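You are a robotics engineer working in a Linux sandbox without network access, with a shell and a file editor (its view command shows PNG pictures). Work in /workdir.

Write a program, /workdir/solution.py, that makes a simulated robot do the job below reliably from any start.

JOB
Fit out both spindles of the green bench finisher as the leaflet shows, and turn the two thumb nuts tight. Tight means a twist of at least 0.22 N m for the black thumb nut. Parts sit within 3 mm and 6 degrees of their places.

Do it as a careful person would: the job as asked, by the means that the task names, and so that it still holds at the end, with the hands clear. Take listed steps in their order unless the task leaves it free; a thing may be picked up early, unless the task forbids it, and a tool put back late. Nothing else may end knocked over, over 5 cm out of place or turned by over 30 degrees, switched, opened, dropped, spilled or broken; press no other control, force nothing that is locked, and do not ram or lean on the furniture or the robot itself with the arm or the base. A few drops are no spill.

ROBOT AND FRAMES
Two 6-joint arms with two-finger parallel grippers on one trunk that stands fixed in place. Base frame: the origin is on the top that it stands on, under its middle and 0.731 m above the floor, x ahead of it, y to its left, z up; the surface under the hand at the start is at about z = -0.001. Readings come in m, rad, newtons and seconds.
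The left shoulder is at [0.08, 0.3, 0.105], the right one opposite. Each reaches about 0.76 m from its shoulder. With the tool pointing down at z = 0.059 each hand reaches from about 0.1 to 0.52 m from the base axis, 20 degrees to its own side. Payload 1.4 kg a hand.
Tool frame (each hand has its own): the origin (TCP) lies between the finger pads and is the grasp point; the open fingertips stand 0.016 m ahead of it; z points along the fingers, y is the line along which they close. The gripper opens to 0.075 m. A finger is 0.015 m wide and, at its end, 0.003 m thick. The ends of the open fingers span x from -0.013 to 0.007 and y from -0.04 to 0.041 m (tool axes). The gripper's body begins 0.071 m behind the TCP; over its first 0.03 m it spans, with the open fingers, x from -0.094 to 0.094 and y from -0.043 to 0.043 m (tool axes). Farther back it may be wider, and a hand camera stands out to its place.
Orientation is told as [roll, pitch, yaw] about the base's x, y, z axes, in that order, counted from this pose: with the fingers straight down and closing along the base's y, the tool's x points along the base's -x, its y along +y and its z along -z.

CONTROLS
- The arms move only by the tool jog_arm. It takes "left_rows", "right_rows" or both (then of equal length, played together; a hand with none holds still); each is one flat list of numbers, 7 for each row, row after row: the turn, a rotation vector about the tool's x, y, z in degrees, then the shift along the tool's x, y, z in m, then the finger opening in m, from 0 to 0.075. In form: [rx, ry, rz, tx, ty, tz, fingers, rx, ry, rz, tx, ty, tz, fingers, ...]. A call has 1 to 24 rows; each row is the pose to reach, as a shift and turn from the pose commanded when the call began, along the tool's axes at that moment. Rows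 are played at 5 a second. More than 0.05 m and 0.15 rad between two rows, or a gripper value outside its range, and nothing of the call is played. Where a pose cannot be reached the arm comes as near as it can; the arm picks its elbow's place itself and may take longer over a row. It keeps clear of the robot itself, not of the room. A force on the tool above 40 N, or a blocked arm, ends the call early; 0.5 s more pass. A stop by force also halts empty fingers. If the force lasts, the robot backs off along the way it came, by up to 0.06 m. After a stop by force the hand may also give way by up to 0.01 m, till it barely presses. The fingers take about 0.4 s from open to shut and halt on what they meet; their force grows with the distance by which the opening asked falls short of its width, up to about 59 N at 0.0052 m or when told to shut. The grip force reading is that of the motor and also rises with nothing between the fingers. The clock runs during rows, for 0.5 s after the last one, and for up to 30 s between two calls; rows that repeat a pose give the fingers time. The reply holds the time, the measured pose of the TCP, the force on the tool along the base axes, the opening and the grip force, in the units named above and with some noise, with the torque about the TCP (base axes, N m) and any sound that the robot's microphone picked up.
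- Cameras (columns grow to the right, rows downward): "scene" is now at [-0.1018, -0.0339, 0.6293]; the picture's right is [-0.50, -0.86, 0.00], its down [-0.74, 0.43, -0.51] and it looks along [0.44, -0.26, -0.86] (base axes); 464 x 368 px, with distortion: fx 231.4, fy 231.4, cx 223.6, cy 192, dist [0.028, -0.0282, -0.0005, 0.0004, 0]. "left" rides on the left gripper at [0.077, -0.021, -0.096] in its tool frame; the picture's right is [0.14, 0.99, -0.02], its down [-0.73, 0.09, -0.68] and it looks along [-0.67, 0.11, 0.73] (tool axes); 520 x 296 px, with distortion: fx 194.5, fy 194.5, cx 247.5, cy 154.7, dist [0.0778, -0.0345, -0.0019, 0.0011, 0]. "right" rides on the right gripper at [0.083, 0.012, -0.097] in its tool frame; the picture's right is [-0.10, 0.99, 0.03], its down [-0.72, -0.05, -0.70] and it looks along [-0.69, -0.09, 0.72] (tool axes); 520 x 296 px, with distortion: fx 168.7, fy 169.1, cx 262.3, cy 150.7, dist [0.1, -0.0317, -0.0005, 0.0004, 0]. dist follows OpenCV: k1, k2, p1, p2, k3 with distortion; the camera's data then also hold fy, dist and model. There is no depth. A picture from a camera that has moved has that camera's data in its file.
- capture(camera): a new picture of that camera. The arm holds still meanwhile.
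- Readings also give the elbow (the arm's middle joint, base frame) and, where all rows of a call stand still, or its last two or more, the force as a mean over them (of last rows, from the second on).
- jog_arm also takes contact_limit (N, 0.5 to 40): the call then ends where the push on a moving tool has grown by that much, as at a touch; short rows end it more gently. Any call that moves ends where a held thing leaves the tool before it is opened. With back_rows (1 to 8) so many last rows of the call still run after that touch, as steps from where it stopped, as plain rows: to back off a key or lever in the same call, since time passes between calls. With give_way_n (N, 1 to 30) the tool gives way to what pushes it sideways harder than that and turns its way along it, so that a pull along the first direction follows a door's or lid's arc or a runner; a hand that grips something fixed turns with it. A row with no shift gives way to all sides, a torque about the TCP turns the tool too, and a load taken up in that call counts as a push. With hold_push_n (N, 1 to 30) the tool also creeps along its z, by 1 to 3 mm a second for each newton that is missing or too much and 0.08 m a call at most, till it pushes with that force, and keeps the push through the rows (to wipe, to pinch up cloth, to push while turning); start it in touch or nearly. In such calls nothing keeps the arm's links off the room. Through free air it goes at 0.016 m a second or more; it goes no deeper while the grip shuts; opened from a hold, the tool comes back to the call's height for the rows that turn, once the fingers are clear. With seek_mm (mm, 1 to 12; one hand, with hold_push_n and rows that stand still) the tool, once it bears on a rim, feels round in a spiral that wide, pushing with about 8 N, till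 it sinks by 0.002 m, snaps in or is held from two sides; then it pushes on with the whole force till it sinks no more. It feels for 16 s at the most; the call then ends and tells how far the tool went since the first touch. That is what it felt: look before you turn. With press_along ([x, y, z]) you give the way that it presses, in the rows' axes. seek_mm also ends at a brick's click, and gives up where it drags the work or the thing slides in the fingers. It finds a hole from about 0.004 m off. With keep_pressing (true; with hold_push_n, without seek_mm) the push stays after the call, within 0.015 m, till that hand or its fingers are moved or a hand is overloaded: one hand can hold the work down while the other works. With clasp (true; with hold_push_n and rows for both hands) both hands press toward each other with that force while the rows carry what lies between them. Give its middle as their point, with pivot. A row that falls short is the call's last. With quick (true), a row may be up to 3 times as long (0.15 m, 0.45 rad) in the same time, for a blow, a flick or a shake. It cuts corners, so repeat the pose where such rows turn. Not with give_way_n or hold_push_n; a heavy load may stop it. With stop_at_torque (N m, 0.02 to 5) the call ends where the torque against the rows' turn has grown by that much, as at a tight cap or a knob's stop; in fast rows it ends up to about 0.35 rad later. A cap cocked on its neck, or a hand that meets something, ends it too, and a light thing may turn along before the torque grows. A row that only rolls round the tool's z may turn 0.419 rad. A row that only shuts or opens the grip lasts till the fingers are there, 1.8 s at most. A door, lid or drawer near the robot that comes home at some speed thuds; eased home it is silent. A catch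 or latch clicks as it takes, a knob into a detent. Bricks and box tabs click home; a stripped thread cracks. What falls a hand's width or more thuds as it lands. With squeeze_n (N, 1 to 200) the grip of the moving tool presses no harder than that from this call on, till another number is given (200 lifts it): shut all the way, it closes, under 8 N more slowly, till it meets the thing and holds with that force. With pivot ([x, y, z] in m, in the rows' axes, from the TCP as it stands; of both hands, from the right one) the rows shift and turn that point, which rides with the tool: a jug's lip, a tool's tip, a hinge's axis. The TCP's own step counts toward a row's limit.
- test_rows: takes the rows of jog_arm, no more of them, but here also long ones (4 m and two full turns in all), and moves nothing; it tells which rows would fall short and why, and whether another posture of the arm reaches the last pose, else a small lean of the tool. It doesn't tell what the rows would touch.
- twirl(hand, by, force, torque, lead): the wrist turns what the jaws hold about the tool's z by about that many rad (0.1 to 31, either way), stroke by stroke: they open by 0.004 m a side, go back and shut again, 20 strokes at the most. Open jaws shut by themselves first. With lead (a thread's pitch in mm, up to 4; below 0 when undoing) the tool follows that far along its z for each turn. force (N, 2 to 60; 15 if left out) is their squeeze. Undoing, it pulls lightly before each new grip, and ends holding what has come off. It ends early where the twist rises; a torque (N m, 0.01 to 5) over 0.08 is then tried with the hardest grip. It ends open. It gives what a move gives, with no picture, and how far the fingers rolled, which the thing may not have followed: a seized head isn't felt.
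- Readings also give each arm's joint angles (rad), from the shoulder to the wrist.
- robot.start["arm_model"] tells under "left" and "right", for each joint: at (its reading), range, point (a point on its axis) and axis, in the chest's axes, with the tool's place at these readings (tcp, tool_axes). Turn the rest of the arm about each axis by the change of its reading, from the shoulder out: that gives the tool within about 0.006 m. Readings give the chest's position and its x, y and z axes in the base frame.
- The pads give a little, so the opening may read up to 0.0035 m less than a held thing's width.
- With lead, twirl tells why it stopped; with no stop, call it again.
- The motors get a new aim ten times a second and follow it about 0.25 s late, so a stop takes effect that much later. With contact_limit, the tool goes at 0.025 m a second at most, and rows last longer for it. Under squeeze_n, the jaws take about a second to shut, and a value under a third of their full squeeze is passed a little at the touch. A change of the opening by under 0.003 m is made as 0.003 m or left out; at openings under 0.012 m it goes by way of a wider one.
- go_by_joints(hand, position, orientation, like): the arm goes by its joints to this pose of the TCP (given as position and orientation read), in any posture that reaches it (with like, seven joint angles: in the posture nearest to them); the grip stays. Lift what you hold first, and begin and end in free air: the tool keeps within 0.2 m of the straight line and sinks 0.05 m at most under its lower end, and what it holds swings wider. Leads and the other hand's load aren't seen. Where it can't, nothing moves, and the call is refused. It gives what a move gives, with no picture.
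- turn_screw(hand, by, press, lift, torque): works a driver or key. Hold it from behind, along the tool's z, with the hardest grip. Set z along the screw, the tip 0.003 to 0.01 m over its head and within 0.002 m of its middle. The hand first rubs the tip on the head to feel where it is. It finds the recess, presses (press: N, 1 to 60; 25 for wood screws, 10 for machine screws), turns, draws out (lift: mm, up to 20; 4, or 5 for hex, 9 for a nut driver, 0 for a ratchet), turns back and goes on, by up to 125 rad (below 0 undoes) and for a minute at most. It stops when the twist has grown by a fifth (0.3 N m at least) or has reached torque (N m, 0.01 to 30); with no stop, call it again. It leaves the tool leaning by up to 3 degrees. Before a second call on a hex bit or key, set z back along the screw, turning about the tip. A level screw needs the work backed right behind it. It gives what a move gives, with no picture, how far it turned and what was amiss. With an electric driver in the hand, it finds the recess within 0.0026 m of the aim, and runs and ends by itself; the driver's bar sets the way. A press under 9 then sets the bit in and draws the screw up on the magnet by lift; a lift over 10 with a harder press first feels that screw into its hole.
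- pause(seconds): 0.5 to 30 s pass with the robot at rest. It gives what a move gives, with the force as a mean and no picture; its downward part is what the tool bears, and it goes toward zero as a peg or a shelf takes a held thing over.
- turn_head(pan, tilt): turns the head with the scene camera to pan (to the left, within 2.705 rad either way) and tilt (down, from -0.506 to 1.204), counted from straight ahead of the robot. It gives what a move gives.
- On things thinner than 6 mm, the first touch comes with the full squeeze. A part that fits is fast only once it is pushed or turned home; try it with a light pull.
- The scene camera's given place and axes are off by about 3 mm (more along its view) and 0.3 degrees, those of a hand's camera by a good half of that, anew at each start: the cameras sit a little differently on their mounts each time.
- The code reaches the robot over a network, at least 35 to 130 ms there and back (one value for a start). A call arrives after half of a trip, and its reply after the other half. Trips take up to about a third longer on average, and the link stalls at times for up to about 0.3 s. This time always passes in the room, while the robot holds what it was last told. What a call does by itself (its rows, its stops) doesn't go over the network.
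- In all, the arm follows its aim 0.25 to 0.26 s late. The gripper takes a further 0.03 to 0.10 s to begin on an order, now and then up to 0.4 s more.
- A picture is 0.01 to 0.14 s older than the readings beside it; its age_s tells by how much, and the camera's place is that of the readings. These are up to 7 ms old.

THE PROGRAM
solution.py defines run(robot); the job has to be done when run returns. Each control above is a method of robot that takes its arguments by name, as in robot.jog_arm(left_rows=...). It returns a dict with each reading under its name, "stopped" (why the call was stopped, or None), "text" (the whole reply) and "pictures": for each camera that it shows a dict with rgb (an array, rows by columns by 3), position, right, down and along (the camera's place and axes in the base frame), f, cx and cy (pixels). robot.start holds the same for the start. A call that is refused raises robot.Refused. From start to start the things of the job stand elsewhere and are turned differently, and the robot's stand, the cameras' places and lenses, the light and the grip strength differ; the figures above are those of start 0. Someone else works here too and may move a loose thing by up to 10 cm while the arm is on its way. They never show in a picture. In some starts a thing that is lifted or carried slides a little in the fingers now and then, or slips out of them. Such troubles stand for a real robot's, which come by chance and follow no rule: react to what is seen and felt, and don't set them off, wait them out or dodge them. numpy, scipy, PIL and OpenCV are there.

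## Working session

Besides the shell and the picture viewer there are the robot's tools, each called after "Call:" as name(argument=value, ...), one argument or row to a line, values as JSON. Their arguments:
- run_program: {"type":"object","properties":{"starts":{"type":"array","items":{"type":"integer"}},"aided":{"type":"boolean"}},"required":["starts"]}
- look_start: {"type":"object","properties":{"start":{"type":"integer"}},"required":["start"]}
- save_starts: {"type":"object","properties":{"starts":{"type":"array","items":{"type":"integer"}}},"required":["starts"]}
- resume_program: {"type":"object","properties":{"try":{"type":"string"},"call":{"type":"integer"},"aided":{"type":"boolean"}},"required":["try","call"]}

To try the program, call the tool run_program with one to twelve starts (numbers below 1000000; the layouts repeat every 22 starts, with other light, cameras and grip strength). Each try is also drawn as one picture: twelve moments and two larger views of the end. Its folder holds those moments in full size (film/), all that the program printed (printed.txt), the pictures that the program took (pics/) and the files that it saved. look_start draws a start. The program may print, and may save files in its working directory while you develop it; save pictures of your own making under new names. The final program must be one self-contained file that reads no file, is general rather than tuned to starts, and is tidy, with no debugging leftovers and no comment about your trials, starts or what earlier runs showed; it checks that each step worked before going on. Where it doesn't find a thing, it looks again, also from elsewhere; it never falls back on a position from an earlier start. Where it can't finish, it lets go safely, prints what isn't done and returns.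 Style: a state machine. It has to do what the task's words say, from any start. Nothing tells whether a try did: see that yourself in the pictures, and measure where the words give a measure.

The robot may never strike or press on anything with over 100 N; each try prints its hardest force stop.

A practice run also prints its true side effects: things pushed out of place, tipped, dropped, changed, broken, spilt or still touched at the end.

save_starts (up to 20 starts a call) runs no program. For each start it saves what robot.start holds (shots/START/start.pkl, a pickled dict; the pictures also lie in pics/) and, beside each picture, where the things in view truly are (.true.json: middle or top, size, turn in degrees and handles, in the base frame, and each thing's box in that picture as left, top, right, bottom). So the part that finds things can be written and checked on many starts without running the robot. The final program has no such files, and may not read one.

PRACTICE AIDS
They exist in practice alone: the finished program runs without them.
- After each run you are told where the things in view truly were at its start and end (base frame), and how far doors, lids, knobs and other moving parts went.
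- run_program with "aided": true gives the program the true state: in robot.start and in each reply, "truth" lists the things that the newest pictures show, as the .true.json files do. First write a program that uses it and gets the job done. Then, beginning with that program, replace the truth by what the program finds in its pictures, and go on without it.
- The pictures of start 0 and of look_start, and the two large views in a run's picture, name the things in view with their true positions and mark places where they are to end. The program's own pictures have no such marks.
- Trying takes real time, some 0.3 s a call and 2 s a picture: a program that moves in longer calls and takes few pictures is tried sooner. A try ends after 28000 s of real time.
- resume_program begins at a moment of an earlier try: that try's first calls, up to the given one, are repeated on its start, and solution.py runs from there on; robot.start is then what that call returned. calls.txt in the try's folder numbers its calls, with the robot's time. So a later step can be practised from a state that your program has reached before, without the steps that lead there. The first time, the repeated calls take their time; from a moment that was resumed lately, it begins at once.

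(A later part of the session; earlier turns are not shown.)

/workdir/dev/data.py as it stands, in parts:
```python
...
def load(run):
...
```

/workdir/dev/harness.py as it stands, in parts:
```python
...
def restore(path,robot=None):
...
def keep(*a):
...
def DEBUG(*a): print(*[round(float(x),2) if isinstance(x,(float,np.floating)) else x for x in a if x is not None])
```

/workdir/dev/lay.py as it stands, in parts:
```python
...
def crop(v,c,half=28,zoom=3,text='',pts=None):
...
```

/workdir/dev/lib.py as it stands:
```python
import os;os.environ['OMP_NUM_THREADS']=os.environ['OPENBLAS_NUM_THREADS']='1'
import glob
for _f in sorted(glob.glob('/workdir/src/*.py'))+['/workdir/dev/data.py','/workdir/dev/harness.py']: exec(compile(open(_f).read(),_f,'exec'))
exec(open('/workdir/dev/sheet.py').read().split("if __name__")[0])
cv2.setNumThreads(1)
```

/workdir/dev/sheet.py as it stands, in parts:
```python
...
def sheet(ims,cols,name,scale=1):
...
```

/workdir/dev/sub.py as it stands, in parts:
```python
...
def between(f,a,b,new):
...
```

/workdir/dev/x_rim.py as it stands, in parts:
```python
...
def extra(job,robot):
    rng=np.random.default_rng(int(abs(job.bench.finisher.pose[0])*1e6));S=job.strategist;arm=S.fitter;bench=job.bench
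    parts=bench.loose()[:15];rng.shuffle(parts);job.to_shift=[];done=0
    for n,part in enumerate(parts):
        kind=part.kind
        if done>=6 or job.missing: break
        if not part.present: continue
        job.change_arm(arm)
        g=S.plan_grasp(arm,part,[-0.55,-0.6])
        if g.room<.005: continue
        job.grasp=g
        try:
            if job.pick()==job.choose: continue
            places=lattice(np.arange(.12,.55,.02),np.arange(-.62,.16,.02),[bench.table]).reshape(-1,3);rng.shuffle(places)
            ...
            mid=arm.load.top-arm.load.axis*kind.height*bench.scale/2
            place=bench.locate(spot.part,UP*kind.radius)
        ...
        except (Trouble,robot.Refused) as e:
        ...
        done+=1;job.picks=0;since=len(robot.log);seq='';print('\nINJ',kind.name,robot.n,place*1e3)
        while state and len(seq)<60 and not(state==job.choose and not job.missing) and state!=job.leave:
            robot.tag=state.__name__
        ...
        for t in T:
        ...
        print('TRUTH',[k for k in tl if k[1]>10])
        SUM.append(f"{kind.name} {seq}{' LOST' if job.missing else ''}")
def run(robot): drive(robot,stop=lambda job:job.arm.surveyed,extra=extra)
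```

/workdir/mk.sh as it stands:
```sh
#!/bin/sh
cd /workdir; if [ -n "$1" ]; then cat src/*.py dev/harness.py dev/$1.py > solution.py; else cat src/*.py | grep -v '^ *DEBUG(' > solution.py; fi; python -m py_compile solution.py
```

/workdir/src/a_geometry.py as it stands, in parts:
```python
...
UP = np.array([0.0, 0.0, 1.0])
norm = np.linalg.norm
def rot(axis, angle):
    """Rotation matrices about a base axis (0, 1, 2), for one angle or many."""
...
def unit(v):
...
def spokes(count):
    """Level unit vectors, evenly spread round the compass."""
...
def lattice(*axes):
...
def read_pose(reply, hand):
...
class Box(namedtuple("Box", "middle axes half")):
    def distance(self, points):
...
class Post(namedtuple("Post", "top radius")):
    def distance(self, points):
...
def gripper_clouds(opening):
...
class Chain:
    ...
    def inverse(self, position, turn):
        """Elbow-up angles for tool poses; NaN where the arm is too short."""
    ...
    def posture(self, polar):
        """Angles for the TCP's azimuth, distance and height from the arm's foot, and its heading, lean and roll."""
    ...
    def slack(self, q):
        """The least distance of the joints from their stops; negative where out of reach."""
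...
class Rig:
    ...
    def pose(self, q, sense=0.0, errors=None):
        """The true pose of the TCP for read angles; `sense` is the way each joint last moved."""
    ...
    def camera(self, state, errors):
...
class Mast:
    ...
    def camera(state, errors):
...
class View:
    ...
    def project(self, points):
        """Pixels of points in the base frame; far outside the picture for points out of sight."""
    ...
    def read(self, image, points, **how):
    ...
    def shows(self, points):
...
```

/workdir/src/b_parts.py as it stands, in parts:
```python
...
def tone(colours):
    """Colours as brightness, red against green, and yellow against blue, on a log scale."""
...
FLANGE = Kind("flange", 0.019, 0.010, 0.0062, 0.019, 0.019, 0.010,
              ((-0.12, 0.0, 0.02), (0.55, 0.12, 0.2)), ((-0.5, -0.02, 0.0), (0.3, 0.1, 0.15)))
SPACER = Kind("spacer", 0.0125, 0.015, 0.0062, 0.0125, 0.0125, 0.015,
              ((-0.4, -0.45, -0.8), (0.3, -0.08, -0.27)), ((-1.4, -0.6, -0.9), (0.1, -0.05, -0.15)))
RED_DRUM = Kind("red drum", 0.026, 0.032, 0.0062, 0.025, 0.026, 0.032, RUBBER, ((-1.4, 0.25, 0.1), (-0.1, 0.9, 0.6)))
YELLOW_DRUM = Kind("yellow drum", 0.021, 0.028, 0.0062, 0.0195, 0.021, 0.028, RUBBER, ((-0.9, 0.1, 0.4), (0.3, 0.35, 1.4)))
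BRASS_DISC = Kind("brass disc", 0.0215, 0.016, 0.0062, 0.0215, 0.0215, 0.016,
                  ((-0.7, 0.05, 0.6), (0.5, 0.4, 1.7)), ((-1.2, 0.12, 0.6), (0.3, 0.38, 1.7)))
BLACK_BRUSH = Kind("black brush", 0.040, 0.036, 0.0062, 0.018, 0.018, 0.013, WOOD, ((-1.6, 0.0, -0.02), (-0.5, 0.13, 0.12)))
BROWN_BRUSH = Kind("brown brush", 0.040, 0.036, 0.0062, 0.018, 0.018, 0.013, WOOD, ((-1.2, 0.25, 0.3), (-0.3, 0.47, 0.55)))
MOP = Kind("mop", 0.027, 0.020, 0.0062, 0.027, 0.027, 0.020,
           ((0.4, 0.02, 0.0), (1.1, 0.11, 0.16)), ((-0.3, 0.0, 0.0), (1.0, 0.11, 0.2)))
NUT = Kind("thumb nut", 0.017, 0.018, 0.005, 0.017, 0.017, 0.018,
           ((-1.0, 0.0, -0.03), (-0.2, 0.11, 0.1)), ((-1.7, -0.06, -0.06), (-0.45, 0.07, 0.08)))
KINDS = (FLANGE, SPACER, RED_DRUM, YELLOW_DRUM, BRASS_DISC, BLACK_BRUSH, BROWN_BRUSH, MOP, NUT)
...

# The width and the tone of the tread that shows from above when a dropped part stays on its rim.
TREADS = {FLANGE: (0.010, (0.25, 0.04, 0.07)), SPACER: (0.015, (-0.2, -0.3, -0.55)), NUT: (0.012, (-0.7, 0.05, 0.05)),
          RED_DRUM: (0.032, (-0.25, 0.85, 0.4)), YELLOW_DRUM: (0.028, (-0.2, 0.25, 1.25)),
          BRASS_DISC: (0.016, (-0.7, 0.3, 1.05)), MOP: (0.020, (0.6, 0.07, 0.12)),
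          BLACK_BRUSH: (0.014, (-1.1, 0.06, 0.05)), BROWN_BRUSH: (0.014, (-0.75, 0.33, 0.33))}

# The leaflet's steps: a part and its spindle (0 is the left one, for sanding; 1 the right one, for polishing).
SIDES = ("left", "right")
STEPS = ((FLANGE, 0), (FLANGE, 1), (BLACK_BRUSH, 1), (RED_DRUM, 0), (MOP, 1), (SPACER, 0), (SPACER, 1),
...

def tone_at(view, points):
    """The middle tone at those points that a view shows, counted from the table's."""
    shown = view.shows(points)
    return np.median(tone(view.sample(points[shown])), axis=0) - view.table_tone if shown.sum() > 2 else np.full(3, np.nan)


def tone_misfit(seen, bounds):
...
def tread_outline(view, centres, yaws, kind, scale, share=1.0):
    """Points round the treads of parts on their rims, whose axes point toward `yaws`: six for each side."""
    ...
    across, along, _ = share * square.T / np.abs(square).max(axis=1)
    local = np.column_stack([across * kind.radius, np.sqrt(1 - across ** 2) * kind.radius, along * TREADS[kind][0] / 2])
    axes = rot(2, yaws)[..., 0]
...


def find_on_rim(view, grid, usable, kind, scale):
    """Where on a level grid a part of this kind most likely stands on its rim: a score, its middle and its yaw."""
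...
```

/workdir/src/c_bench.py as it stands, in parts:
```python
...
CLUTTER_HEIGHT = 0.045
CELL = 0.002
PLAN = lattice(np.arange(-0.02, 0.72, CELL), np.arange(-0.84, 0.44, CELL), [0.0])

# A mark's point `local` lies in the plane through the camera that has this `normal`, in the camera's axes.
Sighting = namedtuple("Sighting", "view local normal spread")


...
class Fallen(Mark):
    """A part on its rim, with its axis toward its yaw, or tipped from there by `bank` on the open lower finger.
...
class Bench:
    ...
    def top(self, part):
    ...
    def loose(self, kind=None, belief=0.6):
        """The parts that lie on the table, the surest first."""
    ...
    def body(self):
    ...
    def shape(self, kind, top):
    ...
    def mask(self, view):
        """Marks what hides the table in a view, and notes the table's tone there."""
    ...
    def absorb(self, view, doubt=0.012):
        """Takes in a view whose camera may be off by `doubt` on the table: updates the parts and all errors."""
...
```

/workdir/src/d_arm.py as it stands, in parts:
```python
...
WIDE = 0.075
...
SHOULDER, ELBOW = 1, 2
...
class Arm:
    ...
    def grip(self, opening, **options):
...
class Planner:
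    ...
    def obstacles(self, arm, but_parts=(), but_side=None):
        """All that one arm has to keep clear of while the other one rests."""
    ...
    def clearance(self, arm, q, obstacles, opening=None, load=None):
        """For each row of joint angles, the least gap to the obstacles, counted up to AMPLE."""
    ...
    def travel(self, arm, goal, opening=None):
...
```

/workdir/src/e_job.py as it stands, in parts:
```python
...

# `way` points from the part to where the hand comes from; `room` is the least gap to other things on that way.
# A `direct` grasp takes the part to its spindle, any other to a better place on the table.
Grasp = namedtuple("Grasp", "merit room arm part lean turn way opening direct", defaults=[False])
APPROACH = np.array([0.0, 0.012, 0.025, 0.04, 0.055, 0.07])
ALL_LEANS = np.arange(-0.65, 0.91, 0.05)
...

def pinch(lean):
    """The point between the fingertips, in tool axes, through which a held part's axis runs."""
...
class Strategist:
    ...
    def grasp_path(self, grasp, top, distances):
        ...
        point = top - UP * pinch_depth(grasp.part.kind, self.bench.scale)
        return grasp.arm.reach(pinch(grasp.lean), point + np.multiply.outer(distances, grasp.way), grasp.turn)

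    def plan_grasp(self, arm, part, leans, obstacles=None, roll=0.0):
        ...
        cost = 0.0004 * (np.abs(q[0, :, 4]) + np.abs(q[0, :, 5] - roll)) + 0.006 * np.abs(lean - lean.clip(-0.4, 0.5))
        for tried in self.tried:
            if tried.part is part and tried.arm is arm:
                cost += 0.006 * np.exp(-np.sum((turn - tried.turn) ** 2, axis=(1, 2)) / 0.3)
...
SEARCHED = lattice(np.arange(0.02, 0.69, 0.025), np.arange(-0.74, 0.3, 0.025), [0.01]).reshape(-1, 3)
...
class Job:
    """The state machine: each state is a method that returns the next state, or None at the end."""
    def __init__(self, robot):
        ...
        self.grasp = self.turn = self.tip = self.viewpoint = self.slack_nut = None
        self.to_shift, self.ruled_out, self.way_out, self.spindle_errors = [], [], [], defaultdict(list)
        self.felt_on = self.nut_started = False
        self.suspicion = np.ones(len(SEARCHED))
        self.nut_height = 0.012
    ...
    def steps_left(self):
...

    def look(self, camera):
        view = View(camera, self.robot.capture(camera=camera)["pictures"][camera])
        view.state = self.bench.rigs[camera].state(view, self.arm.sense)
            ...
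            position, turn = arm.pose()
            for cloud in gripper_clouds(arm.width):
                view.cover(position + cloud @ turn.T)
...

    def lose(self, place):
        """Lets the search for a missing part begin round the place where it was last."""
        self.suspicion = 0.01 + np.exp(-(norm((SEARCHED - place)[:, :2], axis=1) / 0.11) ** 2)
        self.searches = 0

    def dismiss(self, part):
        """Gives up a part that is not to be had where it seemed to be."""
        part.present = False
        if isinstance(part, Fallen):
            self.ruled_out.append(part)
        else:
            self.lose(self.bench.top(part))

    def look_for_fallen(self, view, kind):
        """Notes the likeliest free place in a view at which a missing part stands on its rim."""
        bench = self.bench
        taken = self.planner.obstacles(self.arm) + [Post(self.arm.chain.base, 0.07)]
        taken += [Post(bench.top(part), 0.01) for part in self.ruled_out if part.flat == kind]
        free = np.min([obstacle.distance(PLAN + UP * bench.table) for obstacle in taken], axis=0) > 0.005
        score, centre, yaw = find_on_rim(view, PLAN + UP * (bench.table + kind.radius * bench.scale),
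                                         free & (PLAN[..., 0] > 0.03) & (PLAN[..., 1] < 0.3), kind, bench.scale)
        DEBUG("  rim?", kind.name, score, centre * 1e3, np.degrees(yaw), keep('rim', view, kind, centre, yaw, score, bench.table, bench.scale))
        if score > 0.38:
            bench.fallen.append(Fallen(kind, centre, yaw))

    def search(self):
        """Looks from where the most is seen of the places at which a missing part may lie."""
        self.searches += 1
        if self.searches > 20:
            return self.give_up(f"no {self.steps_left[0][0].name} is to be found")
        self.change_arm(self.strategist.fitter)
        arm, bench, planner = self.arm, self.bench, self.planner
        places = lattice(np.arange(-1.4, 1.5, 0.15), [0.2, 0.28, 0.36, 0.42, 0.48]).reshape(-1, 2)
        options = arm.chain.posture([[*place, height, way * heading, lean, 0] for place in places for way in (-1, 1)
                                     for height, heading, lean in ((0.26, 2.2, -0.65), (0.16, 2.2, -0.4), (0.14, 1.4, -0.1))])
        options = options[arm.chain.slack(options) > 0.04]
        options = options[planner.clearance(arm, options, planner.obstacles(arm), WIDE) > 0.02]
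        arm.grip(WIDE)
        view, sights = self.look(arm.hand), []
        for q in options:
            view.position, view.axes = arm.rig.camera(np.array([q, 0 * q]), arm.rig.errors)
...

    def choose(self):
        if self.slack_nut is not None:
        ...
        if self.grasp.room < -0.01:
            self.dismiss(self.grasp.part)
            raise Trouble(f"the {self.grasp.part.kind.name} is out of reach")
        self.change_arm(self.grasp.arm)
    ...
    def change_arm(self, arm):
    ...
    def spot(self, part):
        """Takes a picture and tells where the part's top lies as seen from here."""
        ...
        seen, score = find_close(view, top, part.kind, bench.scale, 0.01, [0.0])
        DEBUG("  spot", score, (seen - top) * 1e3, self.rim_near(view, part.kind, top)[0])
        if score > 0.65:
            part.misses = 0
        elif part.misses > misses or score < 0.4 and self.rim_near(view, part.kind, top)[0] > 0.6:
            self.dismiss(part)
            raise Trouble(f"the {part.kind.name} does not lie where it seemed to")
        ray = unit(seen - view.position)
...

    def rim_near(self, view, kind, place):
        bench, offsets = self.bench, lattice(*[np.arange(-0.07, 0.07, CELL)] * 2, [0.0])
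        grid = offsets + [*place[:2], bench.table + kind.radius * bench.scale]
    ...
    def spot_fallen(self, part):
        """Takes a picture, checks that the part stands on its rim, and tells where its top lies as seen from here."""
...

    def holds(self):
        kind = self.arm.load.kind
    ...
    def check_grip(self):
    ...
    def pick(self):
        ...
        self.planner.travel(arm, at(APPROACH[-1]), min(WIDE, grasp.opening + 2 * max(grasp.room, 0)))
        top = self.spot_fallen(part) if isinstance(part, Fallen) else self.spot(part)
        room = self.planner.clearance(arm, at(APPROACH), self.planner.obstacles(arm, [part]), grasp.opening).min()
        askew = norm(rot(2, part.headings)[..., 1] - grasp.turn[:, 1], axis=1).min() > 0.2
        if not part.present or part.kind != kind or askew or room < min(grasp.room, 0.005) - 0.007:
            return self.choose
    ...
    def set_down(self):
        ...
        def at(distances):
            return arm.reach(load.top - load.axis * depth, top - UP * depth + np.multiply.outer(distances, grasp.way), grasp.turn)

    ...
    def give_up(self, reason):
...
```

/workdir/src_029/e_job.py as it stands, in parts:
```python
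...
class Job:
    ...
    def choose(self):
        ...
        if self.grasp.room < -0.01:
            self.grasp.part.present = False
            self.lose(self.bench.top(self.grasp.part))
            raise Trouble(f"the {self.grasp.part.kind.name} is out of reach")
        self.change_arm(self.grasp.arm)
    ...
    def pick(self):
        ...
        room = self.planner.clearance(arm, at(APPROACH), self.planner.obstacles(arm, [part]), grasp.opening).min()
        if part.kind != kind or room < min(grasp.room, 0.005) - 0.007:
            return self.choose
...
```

```bash
cd /workdir && sed -n '/INJ thumb/,$p' runs/032_start3003/out.txt | cut -c1-200; cat dev/sheet.py | head -12; cat > dev/t48.py <<'EOF'
exec(open('dev/lay.py').read())
ims=[]
for d in sorted(glob.glob(f'runs/{sys.argv[1]}_start*')):
    for k in restore(d+'/kept.pkl'):
        if k[0]=='rimspot' or k[0]=='rim' and k[5]>.38:
            _,v,kind,c,y,s,table,scale=k
            ims.append(crop(v,c,26,3,f'{d[-2:]}{k[0][3:4]} {kind.name[:3]} {s:.2f}',tread_outline(v,c,y,kind,scale)))
cols=9;h,w=ims[0].shape[:2];o=np.zeros((-(-len(ims)//cols)*h,cols*w,3),np.uint8)
for k,i in enumerate(ims): o[k//cols*h:k//cols*h+h,k%cols*w:k%cols*w+w]=i
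cv2.imwrite('v/t.png',o[...,::-1])
EOF
python dev/t48.py 032
```

```text
INJ thumb nut 101 [160.  140.   10.7]
  rim? thumb nut 0.47 [163.8 120.2  10.8] 96.83
plan thumb nut [163.8 120.2] right 0.0 26.0
  rim thumb nut 0.47 [159.6 132.   10.8] 119.18
plan thumb nut [159.6 132. ] right 0.35 20.51
  rim thumb nut 0.51 [161.4 131.   10.8] 119.18
  grip 17.1 18.02 [-1.3  0.7  1.1]
Trouble in search: no free way for the arm
  rim? thumb nut 0.28 [186.6 -78.2  10.7] 29.79
  rim? thumb nut 0.36 [313.  270.2  10.7] 104.28
TRUTH [((165, 133, 7), 90, 30.0), ((167, 130, 7), 88, 26.0), ((168, 128, 70), 87, 25.0), ((168, 127, 70), 87, 25.0), ((244, -73, 46), 117, 35.0), ((244, -72, 46), 117, 36.0), ((225, -193, 52), 142, 19
  spot 0.96 [-0.1 -0.1 -0. ] 0.0
  grip 38.1 42.01 [ 0.3 -0.4 -0.8]

INJ yellow drum 168 [120.  140.   14.9]
  rim? yellow drum 0.71 [128.6 134.2  14.9] 148.97
plan yellow drum [128.6 134.2] left 0.05 30.0
plan yellow drum [128.6 134.2] right 0.2 5.76
  rim yellow drum 0.86 [124.8 139.6  14.8] 148.97
  grip 26.2 28.03 [ 1.5 -1.2 -2.1]
TRUTH [((130, 139, 11), 90, -123.0), ((133, 137, 11), 90, -122.0), ((133, 137, 85), 90, -121.0), ((148, 57, 47), 130, -152.0), ((148, 58, 48), 130, -152.0), ((138, 37, 54), 144, -159.0), ((139, 37, 54
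  spot 0.73 [-0.2  0.4  0. ] 0.04
  grip 36.7 38.04 [ 0.4 -2.4 -0.7]

INJ flange 230 [200.  140.   12.6]
  rim? flange 0.3 [318.2 263.8  12.6] 7.45
  rim? flange 0.31 [273.   33.4  12.6] 29.79
  rim? flange 0.27 [662.6 -32.6  12.5] 96.83
  rim? flange 0.25 [ 185.8 -598.6   12.5] 22.35
  rim? flange 0.37 [  87.8 -428.2   12.4] 178.76
  rim? flange 0.3 [321.8 261.8  12.3] 0.0
  rim? flange 0.37 [ 309.4 -595.    12.3] 14.9
  rim? flange 0.41 [211.   67.8  12.3] 14.9
plan flange [211.   67.8] right 0.05 10.0
  rim flange 0.26 [218.   54.   12.3] 0.0
  rim? flange 0.32 [  87.8 -418.6   12.4] 29.79
TRUTH [((210, 116, 10), 90, -63.0)]
import pickle,sys,numpy as np,cv2
def sheet(ims,cols,name,scale=1):
    ims=[cv2.resize(np.asarray(i),None,fx=scale,fy=scale,interpolation=cv2.INTER_CUBIC if scale>1 else cv2.INTER_AREA) for i in ims]
    h=max(i.shape[0] for i in ims);w=max(i.shape[1] for i in ims);rows=-(-len(ims)//cols)
    o=np.zeros((rows*h,cols*w,3),np.uint8)
    for k,i in enumerate(ims): o[k//cols*h:k//cols*h+i.shape[0],k%cols*w:k%cols*w+i.shape[1]]=i
    cv2.imwrite('/workdir/v/'+name+'.png',o[...,::-1])
def label(im,t):
    im=np.ascontiguousarray(im).copy();cv2.putText(im,str(t),(2,11),0,.4,(255,255,0),1);return im
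if __name__=='__main__':
    L=pickle.load(open(sys.argv[1]+'/log.pkl','rb'))
    C=[label(r['pictures'][k['camera']]['rgb'],f'{i} {t}') for i,(n,k,r,t) in enumerate(L) if n=='capture']
```

View /workdir/v/t.png

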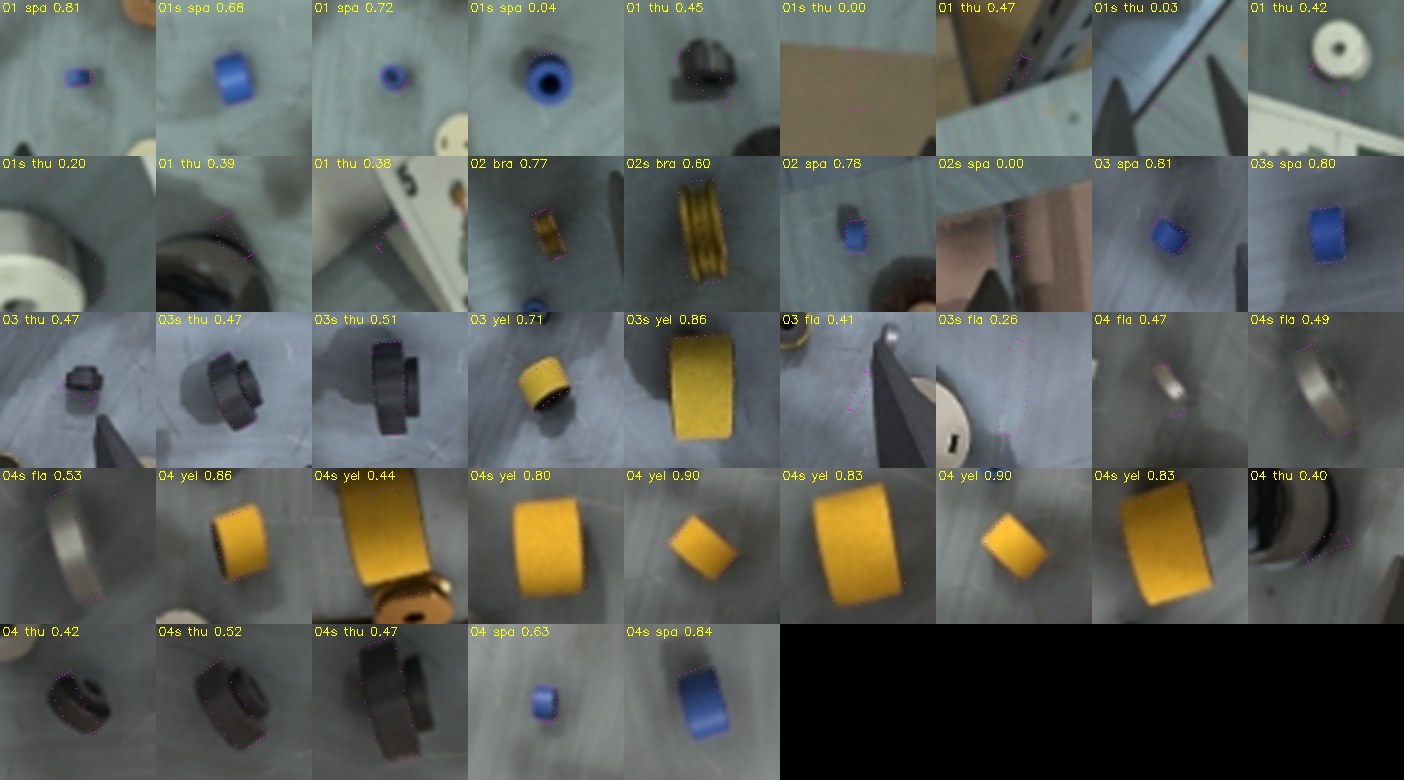

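```bash
cd /workdir && grep TRUTH runs/032_start3004/out.txt | sed -n 3p | tr -d '(' | cut -c1-900; cat > dev/t49.py <<'EOF'
exec(open('dev/lay.py').read())
job=restore(sorted(glob.glob('runs/032_start3004/job*.pkl'))[0])
print([(p.kind.name,(p.pose[:2]*1e3).round().tolist(),round(p.belief,1)) for p in job.bench.loose()][11:])
ims=[]
for k in restore('runs/032_start3003/kept.pkl'):
    if k[0]=='rim' and k[2]==FLANGE:
        _,v,kind,c,y,s,table,scale=k;c=np.array([.21,.116,.01])
        if v.shows(c[None])[0]:
            import types;s,cc,y=Job.rim_near(types.SimpleNamespace(bench=types.SimpleNamespace(table=table,scale=scale)),v,kind,c)
            ims.append(crop(v,c,26,4,f'{s:.2f} {unit(v.position-c)[2]:.2f} {norm(v.position-c):.2f}',tread_outline(v,cc,y,kind,scale)))
sheet(ims,6,'t')
L=pickle.load(open('runs/032_start3004/log.pkl','rb'))
last=None
for i,(n,k,r,t) in enumerate(L[132:200],132):
    if t=='set_down' and n=='jog_arm':
        T=[x for x in r.get('truth',[]) if 'yellow' in x['name']]
        print(i,r['_fn'][-4:-1],np.array(r['right_position'])*1e3,np.degrees(r['right_orientation']),round(r['right_width']*1e3),[(np.array(x['centre'])*1e3,x['tilt']) for x in T])
L=pickle.load(open('runs/032_start3003/log.pkl','rb'));print(np.array(L[132][2]['right_joint angles'])*10,job.arm.chain.low*10,job.arm.chain.high*10,job.arm.chain.inverse(*read_pose(L[132][2],'right'))*10)
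EOF
python dev/t49.py
```

```text
TRUTH [444, 78, 15), 90, -81.0), 444, 78, 14), 90, -81.0), 442, 78, 14), 90, -75.0), 439, 76, 86), 90, -74.0), 280, 34, 74), 117, -80.0), 281, 34, 74), 117, -80.0), 220, -64, 62), 144, -100.0), 220, -64, 63), 144, -100.0), 250, -20, 17), 143, -100.0), 253, -17, 22), 144, -100.0), 252, -16, 18), 141, -100.0), 264, 2, 15), 90, -31.0), 262, 2, 14), 90, -31.0), 262, 0, 80), 89, -26.0), 261, 0, 80), 89, -26.0), 219, -45, 56), 132, -102.0), 220, -45, 57), 132, -102.0), 210, -56, 62), 144, -107.0), 242, -13, 17), 143, -107.0), 244, -11, 20), 144, -107.0), 245, -10, 22), 144, -107.0), 244, -11, 17), 145, -106.0), 257, 8, 15), 90, -34.0), 258, 10, 14), 89, -35.0), 258, 9, 78), 88, -32.0), 243, -7, 51), 77, -126.0), 243, -6, 51), 77, -126.0), 227, -47, 59), 43, -149.0), 227, -47, 59), 43, -148.0), 223, -55, 61), 36, -147.0), 223, -55, 61), 35, -147.0), 259, -15, 17), 36, -148.0), 261, -12, 20), 35
[('flange', [584.0, 85.0], np.float64(4.8)), ('flange', [555.0, 160.0], np.float64(4.6)), ('thumb nut', [295.0, 174.0], np.float64(4.4)), ('flange', [93.0, -138.0], np.float64(2.8))]
154 ['travel', 'follow', 'command'] [271.   31.1  99.8] [ 29.4  11.9 -39.4] 27 [(array([280.,  34.,  74.]), 117)]
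156 ['travel', 'follow', 'command'] [201.2 -70.9  80.7] [ 55.2   0.  -35.2] 27 [(array([220., -64.,  62.]), 144)]
158 ['set_down', 'follow', 'command'] [230.8 -25.7  35.4] [ 54.2   0.1 -35.2] 27 [(array([250., -20.,  17.]), 143)]
160 ['settle', 'nudge', 'command'] [233.9 -22.8  40.7] [ 55.3  -0.1 -35.2] 27 [(array([253., -17.,  22.]), 144)]
162 ['set_down', 'let_go', 'grip'] [235.3 -21.4  43.8] [ 56.2  -0.2 -35.2] 42 [(array([252., -16.,  18.]), 141)]
164 ['back_out', 'follow', 'command'] [200.1 -68.9  81.3] [ 55.9  -0.5 -34.5] 42 [(array([264.,   2.,  15.]), 90)]
179 ['travel', 'follow', 'command'] [213.  -56.9  77.4] [ 43.2   0.  -33.9] 27 [(array([219., -45.,  56.]), 132)]
181 ['travel', 'follow', 'command'] [201.3 -70.4  80.6] [ 55.   -0.3 -34.8] 27 [(array([210., -56.,  62.]), 144)]
183 ['set_down', 'follow', 'command'] [232.9 -26.6  35.4] [ 54.3   0.4 -35.1] 27 [(array([242., -13.,  17.]), 143)]
185 ['settle', 'nudge', 'command'] [234.2 -23.8  39.2] [ 55.2  -0.1 -35.2] 27 [(array([244., -11.,  20.]), 144)]
187 ['settle', 'nudge', 'command'] [236.8 -24.   41. ] [ 55.5  -0.2 -35.5] 27 [(array([245., -10.,  22.]), 144)]
189 ['set_down', 'let_go', 'grip'] [237.4 -23.1  42.1] [ 55.8  -0.2 -35.5] 42 [(array([244., -11.,  17.]), 145)]
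191 ['back_out', 'follow', 'command'] [201.7 -70.   81.3] [ 55.9  -0.7 -34.5] 42 [(array([257.,   8.,  15.]), 90)]
[-3.9 -7.8  0.  28.3  6.8  6.9  4.7] [-25.8 -15.4  -2.1 -13.  -15.4 -20.6] [30.2 20.6 28.1 17.8 15.4 20.6] [-3.9 -7.8 25.9  9.2 -8.8  4.7]
```

View /workdir/v/t.png

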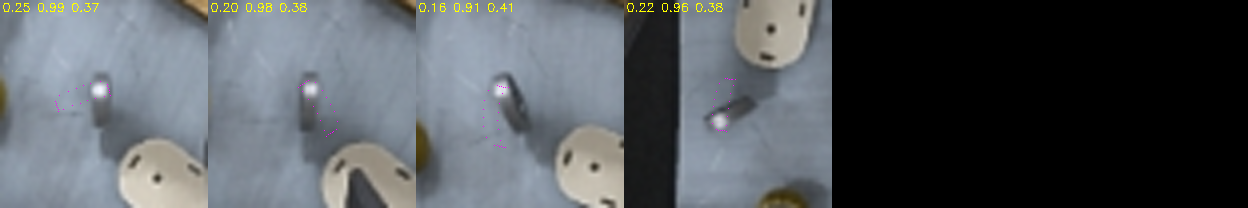

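```bash
cd /workdir && cat > /tmp/ed.py <<'EOF'
import sys;sys.path.insert(0,'dev');from sub import *
between('b','# The width and the tone of the tread','''
# The leaflet's steps''','''# The tread that shows from above when a dropped part stays on its rim: its tones, and its width if less than the part's.
TREAD_TONES = ((FLANGE, (0.25, 0.04, 0.07)), (FLANGE, (-0.25, 0.05, 0.08)), (SPACER, (-0.2, -0.3, -0.55)),
               (RED_DRUM, (-0.25, 0.85, 0.4)), (YELLOW_DRUM, (-0.2, 0.25, 1.25)), (BRASS_DISC, (-0.7, 0.3, 1.05)),
               (BLACK_BRUSH, (-1.1, 0.06, 0.05)), (BROWN_BRUSH, (-0.75, 0.33, 0.33)), (MOP, (0.6, 0.07, 0.12)),
               (NUT, (-0.7, 0.05, 0.05)))
TREAD_WIDTHS = {**{kind: kind.height for kind in KINDS}, BLACK_BRUSH: 0.014, BROWN_BRUSH: 0.014, NUT: 0.012}
''')
sub('b',': its tones, and its width if less than the part\'s.','.')
sub('b','along * TREADS[kind][0] / 2','along * TREAD_WIDTHS[kind] / 2')
between('b','def find_on_rim(',None,'''def treads(view, grid, usable, kind, tread, scale):
    """Fits the outline of a tread to the clearest blobs of its tone; yields for each a score, a middle and a yaw."""
    like = cv2.GaussianBlur((tone(view.rgb) - view.table_tone) @ unit(tread), (0, 0), 0.6)
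    slope = np.dstack(np.gradient(like)[::-1])
    slope *= view.free[..., None] / np.hypot(norm(slope, axis=2, keepdims=True), 0.06 * norm(tread) + 0.015)
    plan = view.read(like, grid + UP * 0.7 * kind.radius, interpolation=cv2.INTER_LINEAR, borderMode=cv2.BORDER_REPLICATE)
    blob = -ndimage.gaussian_laplace(plan, 0.4 * np.sqrt(kind.radius * TREAD_WIDTHS[kind]) / CELL)
    peaks = (blob == ndimage.maximum_filter(blob, 7)) & usable
    trials = lattice(*[np.arange(-0.009, 0.0091, 0.0012)] * 2, np.arange(0, np.pi, 0.13)).reshape(-1, 3)
    for peak in grid[peaks][np.argsort(-blob[peaks])[:12]]:
        outlines = tread_outline(view, peak + trials * [1, 1, 0], trials[:, 2], kind, scale)
        pixels = view.project(outlines)
        tangents = unit(np.roll(pixels, 1, axis=1) - np.roll(pixels, -1, axis=1))
        rise = (view.read(slope, outlines, interpolation=cv2.INTER_LINEAR) @ [1, 1j]) * (tangents @ [1, -1j])
        sides = np.maximum(rise.imag - 0.5 * np.abs(rise.real), -0.2).reshape(-1, 4, 6).mean(axis=2)
        fit = 0.7 * sides.mean(axis=1) + 0.3 * sides.min(axis=1)
        centre, yaw = peak + trials[fit.argmax()] * [1, 1, 0], trials[fit.argmax(), 2]
        seen = tone_at(view, tread_outline(view, centre, yaw, kind, scale, 0.5))
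        yield fit.max() * np.exp(-0.5 * tone_misfit(seen, tread + np.outer([-1, 1], [0.25, 0.05, 0.1]))), centre, yaw


def find_on_rim(view, area, kind, table, scale):
    """Where in an area of the PLAN a part of this kind most likely stands on its rim: a score, its middle and its yaw."""
    grid = PLAN + UP * (table + kind.radius * scale)
    usable = area & view.shows(grid) & (unit(view.position - grid)[..., 2] > 0.6)
    found = [fit for other, tread in TREAD_TONES if other == kind
             for fit in treads(view, grid, usable, kind, np.array(tread), scale)]
    return max(found, key=lambda fit: fit[0], default=(0.0, grid[0, 0], 0.0))


''')
sub('c','''CELL = 0.002
PLAN = lattice(np.arange(-0.02, 0.72, CELL), np.arange(-0.84, 0.44, CELL), [0.0])
''','')
sub('b','''

def tone_at(view''','''
CELL = 0.002
PLAN = lattice(np.arange(-0.02, 0.72, CELL), np.arange(-0.84, 0.44, CELL), [0.0])


def tone_at(view''')
between('e','# `way` points from the part','APPROACH = ','')
sub('e','''def pinch(lean):''','''class Grasp(namedtuple("Grasp", "merit room arm part lean turn way opening direct", defaults=[False])):
    """`way` points from the part to where the hand comes from; `room` is the least gap to other things on that way.

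    A `direct` grasp takes the part to its spindle, any other to a better place on the table.
    """

    def offsets(self, distances):
        """Shifts along the way; from under a toppling part the fingers first draw back level."""
        level = np.minimum(distances, 0.025 if self.part.bank else 0.0)
        return np.multiply.outer(distances, self.way) - np.multiply.outer(level, self.way * UP)


def pinch(lean):''')
sub('e','point + np.multiply.outer(distances, grasp.way), grasp.turn)','point + grasp.offsets(distances), grasp.turn)')
sub('e','top - UP * depth + np.multiply.outer(distances, grasp.way), grasp.turn)','top - UP * depth + grasp.offsets(distances), grasp.turn)')
sub('e','''        for tried in self.tried:
''','''        cost += 0.01 * part.bank * np.maximum(q[-1, :, ELBOW] - 2.0, 0)
        for tried in self.tried:
''')
sub('e','self.to_shift, self.ruled_out, self.way_out','self.to_shift, self.leads, self.way_out')
sub('e','self.suspicion = np.ones(len(SEARCHED))','self.suspicion = np.full(len(SEARCHED), 0.01)')
between('e','    def lose(self, place):','    def choose(self):','''    def lose(self, place):
        """Lets the search for a missing part begin round the place where it was last."""
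        self.suspicion = np.maximum(0.5 * self.suspicion, 0.01) + np.exp(-(norm((SEARCHED - place)[:, :2], axis=1) / 0.11) ** 2)
        self.searches = 0

    def outlooks(self, points):
        """Free postures of the arm, its camera's place in each, and how well the points show from there (0 to 1)."""
        arm, bench, planner = self.arm, self.bench, self.planner
        places = lattice(np.arange(-1.4, 1.5, 0.15), [0.2, 0.28, 0.36, 0.42, 0.48]).reshape(-1, 2)
        options = arm.chain.posture([[*place, height, way * heading, lean, 0] for place in places for way in (-1, 1)
                                     for height, heading, lean in ((0.26, 2.2, -0.65), (0.16, 2.2, -0.4), (0.14, 1.4, -0.1))])
        options = options[arm.chain.slack(options) > 0.04]
        options = options[planner.clearance(arm, options, planner.obstacles(arm), WIDE) > 0.02]
        view, eyes, sights = self.look(arm.hand, WIDE), [], []
        for q in options:
            view.position, view.axes = arm.rig.camera(np.array([q, 0 * q]), arm.rig.errors)
            rays = unit(view.position - points)
            lines = points + rays * np.arange(0, 0.2, 0.015)[:, None, None]
            hidden = np.min([box.distance(lines) for box in (bench.body(), bench.leaflet, bench.rack)], axis=(0, 1)) < 0.008
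            sights.append(view.shows(points[:, None] + 0.025 * spokes(4)).all(axis=1) * ~hidden * rays[:, 2] ** 3)
            eyes.append(view.position)
        return options, np.array(eyes), np.array(sights)

    def look_from(self, q):
        self.planner.travel(self.arm, q)
        self.arm.grip(WIDE)
        view = self.look(self.arm.hand)
        self.bench.absorb(view)
        self.bench.mask(view)
        return view

    def search(self):
        """Looks from where the most is seen of the places at which a missing part may lie, or stand on its rim."""
        self.searches += 1
        if self.searches > 20:
            return self.give_up(f"no {self.steps_left[0][0].name} is to be found")
        self.change_arm(self.strategist.fitter)
        bench, (options, _, sights) = self.bench, self.outlooks(SEARCHED)
        best = np.argmax(sights @ self.suspicion)
        self.suspicion *= 1 - 0.95 * sights[best] ** 0.5
        view = self.look_from(options[best])
        bench.absorb(self.look("scene"))
        for kind in self.missing:
            taken = self.planner.obstacles(self.arm) + [Post(self.arm.chain.base, 0.07), Post(UP, 0.075)]
            taken += [Post(place, 0.01) for other, place in self.leads if other == kind]
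            free = np.min([obstacle.distance(PLAN + UP * bench.table) for obstacle in taken], axis=0) > 0.005
            free &= (PLAN[..., 0] > 0.03) & (PLAN[..., 1] < 0.3) & (bench.rack.distance(PLAN) > 0.02)
            score, place, _ = find_on_rim(view, free, kind, bench.table, bench.scale)
            DEBUG("  rim?", kind.name, score, place * 1e3, np.degrees(_), keep('rim', view, kind, place, _, score, bench.table, bench.scale))
            if score > 0.35:
                self.leads.append((kind, place))
                return self.examine
        return self.choose

    def rim_near(self, view, kind, place):
        return find_on_rim(view, norm((PLAN - place)[..., :2], axis=2) < 0.025, kind, self.bench.table, self.bench.scale)

    def examine(self):
        """Looks from close above at what seemed to be a missing part on its rim."""
        kind, place = self.leads[-1]
        options, eyes, sights = self.outlooks(place[None])
        view = self.look_from(options[np.argmax((sights[:, 0] ** 2 + 0.01) / norm(eyes - place, axis=1))])
        score, place, yaw = self.rim_near(view, kind, place)
        DEBUG("  rim", kind.name, score, place * 1e3, np.degrees(yaw), keep('rimspot', view, kind, place, yaw, score, self.bench.table, self.bench.scale))
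        if score > 0.4 and kind in self.missing:
            self.bench.fallen.append(Fallen(kind, place, yaw))
        return self.choose

''')
sub('e','''    def look(self, camera):
''','''    def look(self, camera, opening=None):
''')
sub('e','gripper_clouds(arm.width):','gripper_clouds(opening or arm.width):')
sub('e','''            self.dismiss(self.grasp.part)
''','''            self.grasp.part.present = False
            self.lose(self.bench.top(self.grasp.part))
''')
sub('e','''score < 0.4 and self.rim_near(view, part.kind, top)[0] > 0.6:
            self.dismiss(part)
''','''score < 0.38 and self.rim_near(view, part.kind, top)[0] > 0.45:
            part.present = False
            self.lose(top)
''')
sub('e',', self.rim_near(view, part.kind, top)[0])',')')
between('e','''    def rim_near(self, view, kind, place):
        bench, offsets''','    def holds(self):','')
sub('e','''        top = self.spot_fallen(part) if isinstance(part, Fallen) else self.spot(part)
''','''        top = top if isinstance(part, Fallen) else self.spot(part)
''')
sub('e','''        askew = norm(rot(2, part.headings)[..., 1] - grasp.turn[:, 1], axis=1).min() > 0.2
        if not part.present or part.kind != kind or askew or room''','''        if part.kind != kind or room''')
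sub('e','''        part.present = False
        self.check_grip()
''','''        part.present, self.leads = False, []
        self.check_grip()
''')
EOF
python /tmp/ed.py; sed -i 's/if done>=6 or job.missing: break/if done>=7: break\n        lost=job.missing/; s/not(state==job.choose and not job.missing)/not(state==job.choose and not job.missing-lost)/; s/if job.missing else/if job.missing-lost else/; s/print(.TRUTH.,\[k for k in tl if k\[1\]>10\])/print("TRUTH",[k for k in tl if 80<k[1]<100 and k[0][2]<45][:2])/' dev/x_rim.py; ./mk.sh x_rim; grep -n 'mop' runs/032_start3004/out.txt | head -3
```

```text
65:INJ mop 361 [ 220.  -140.    23.2]
```

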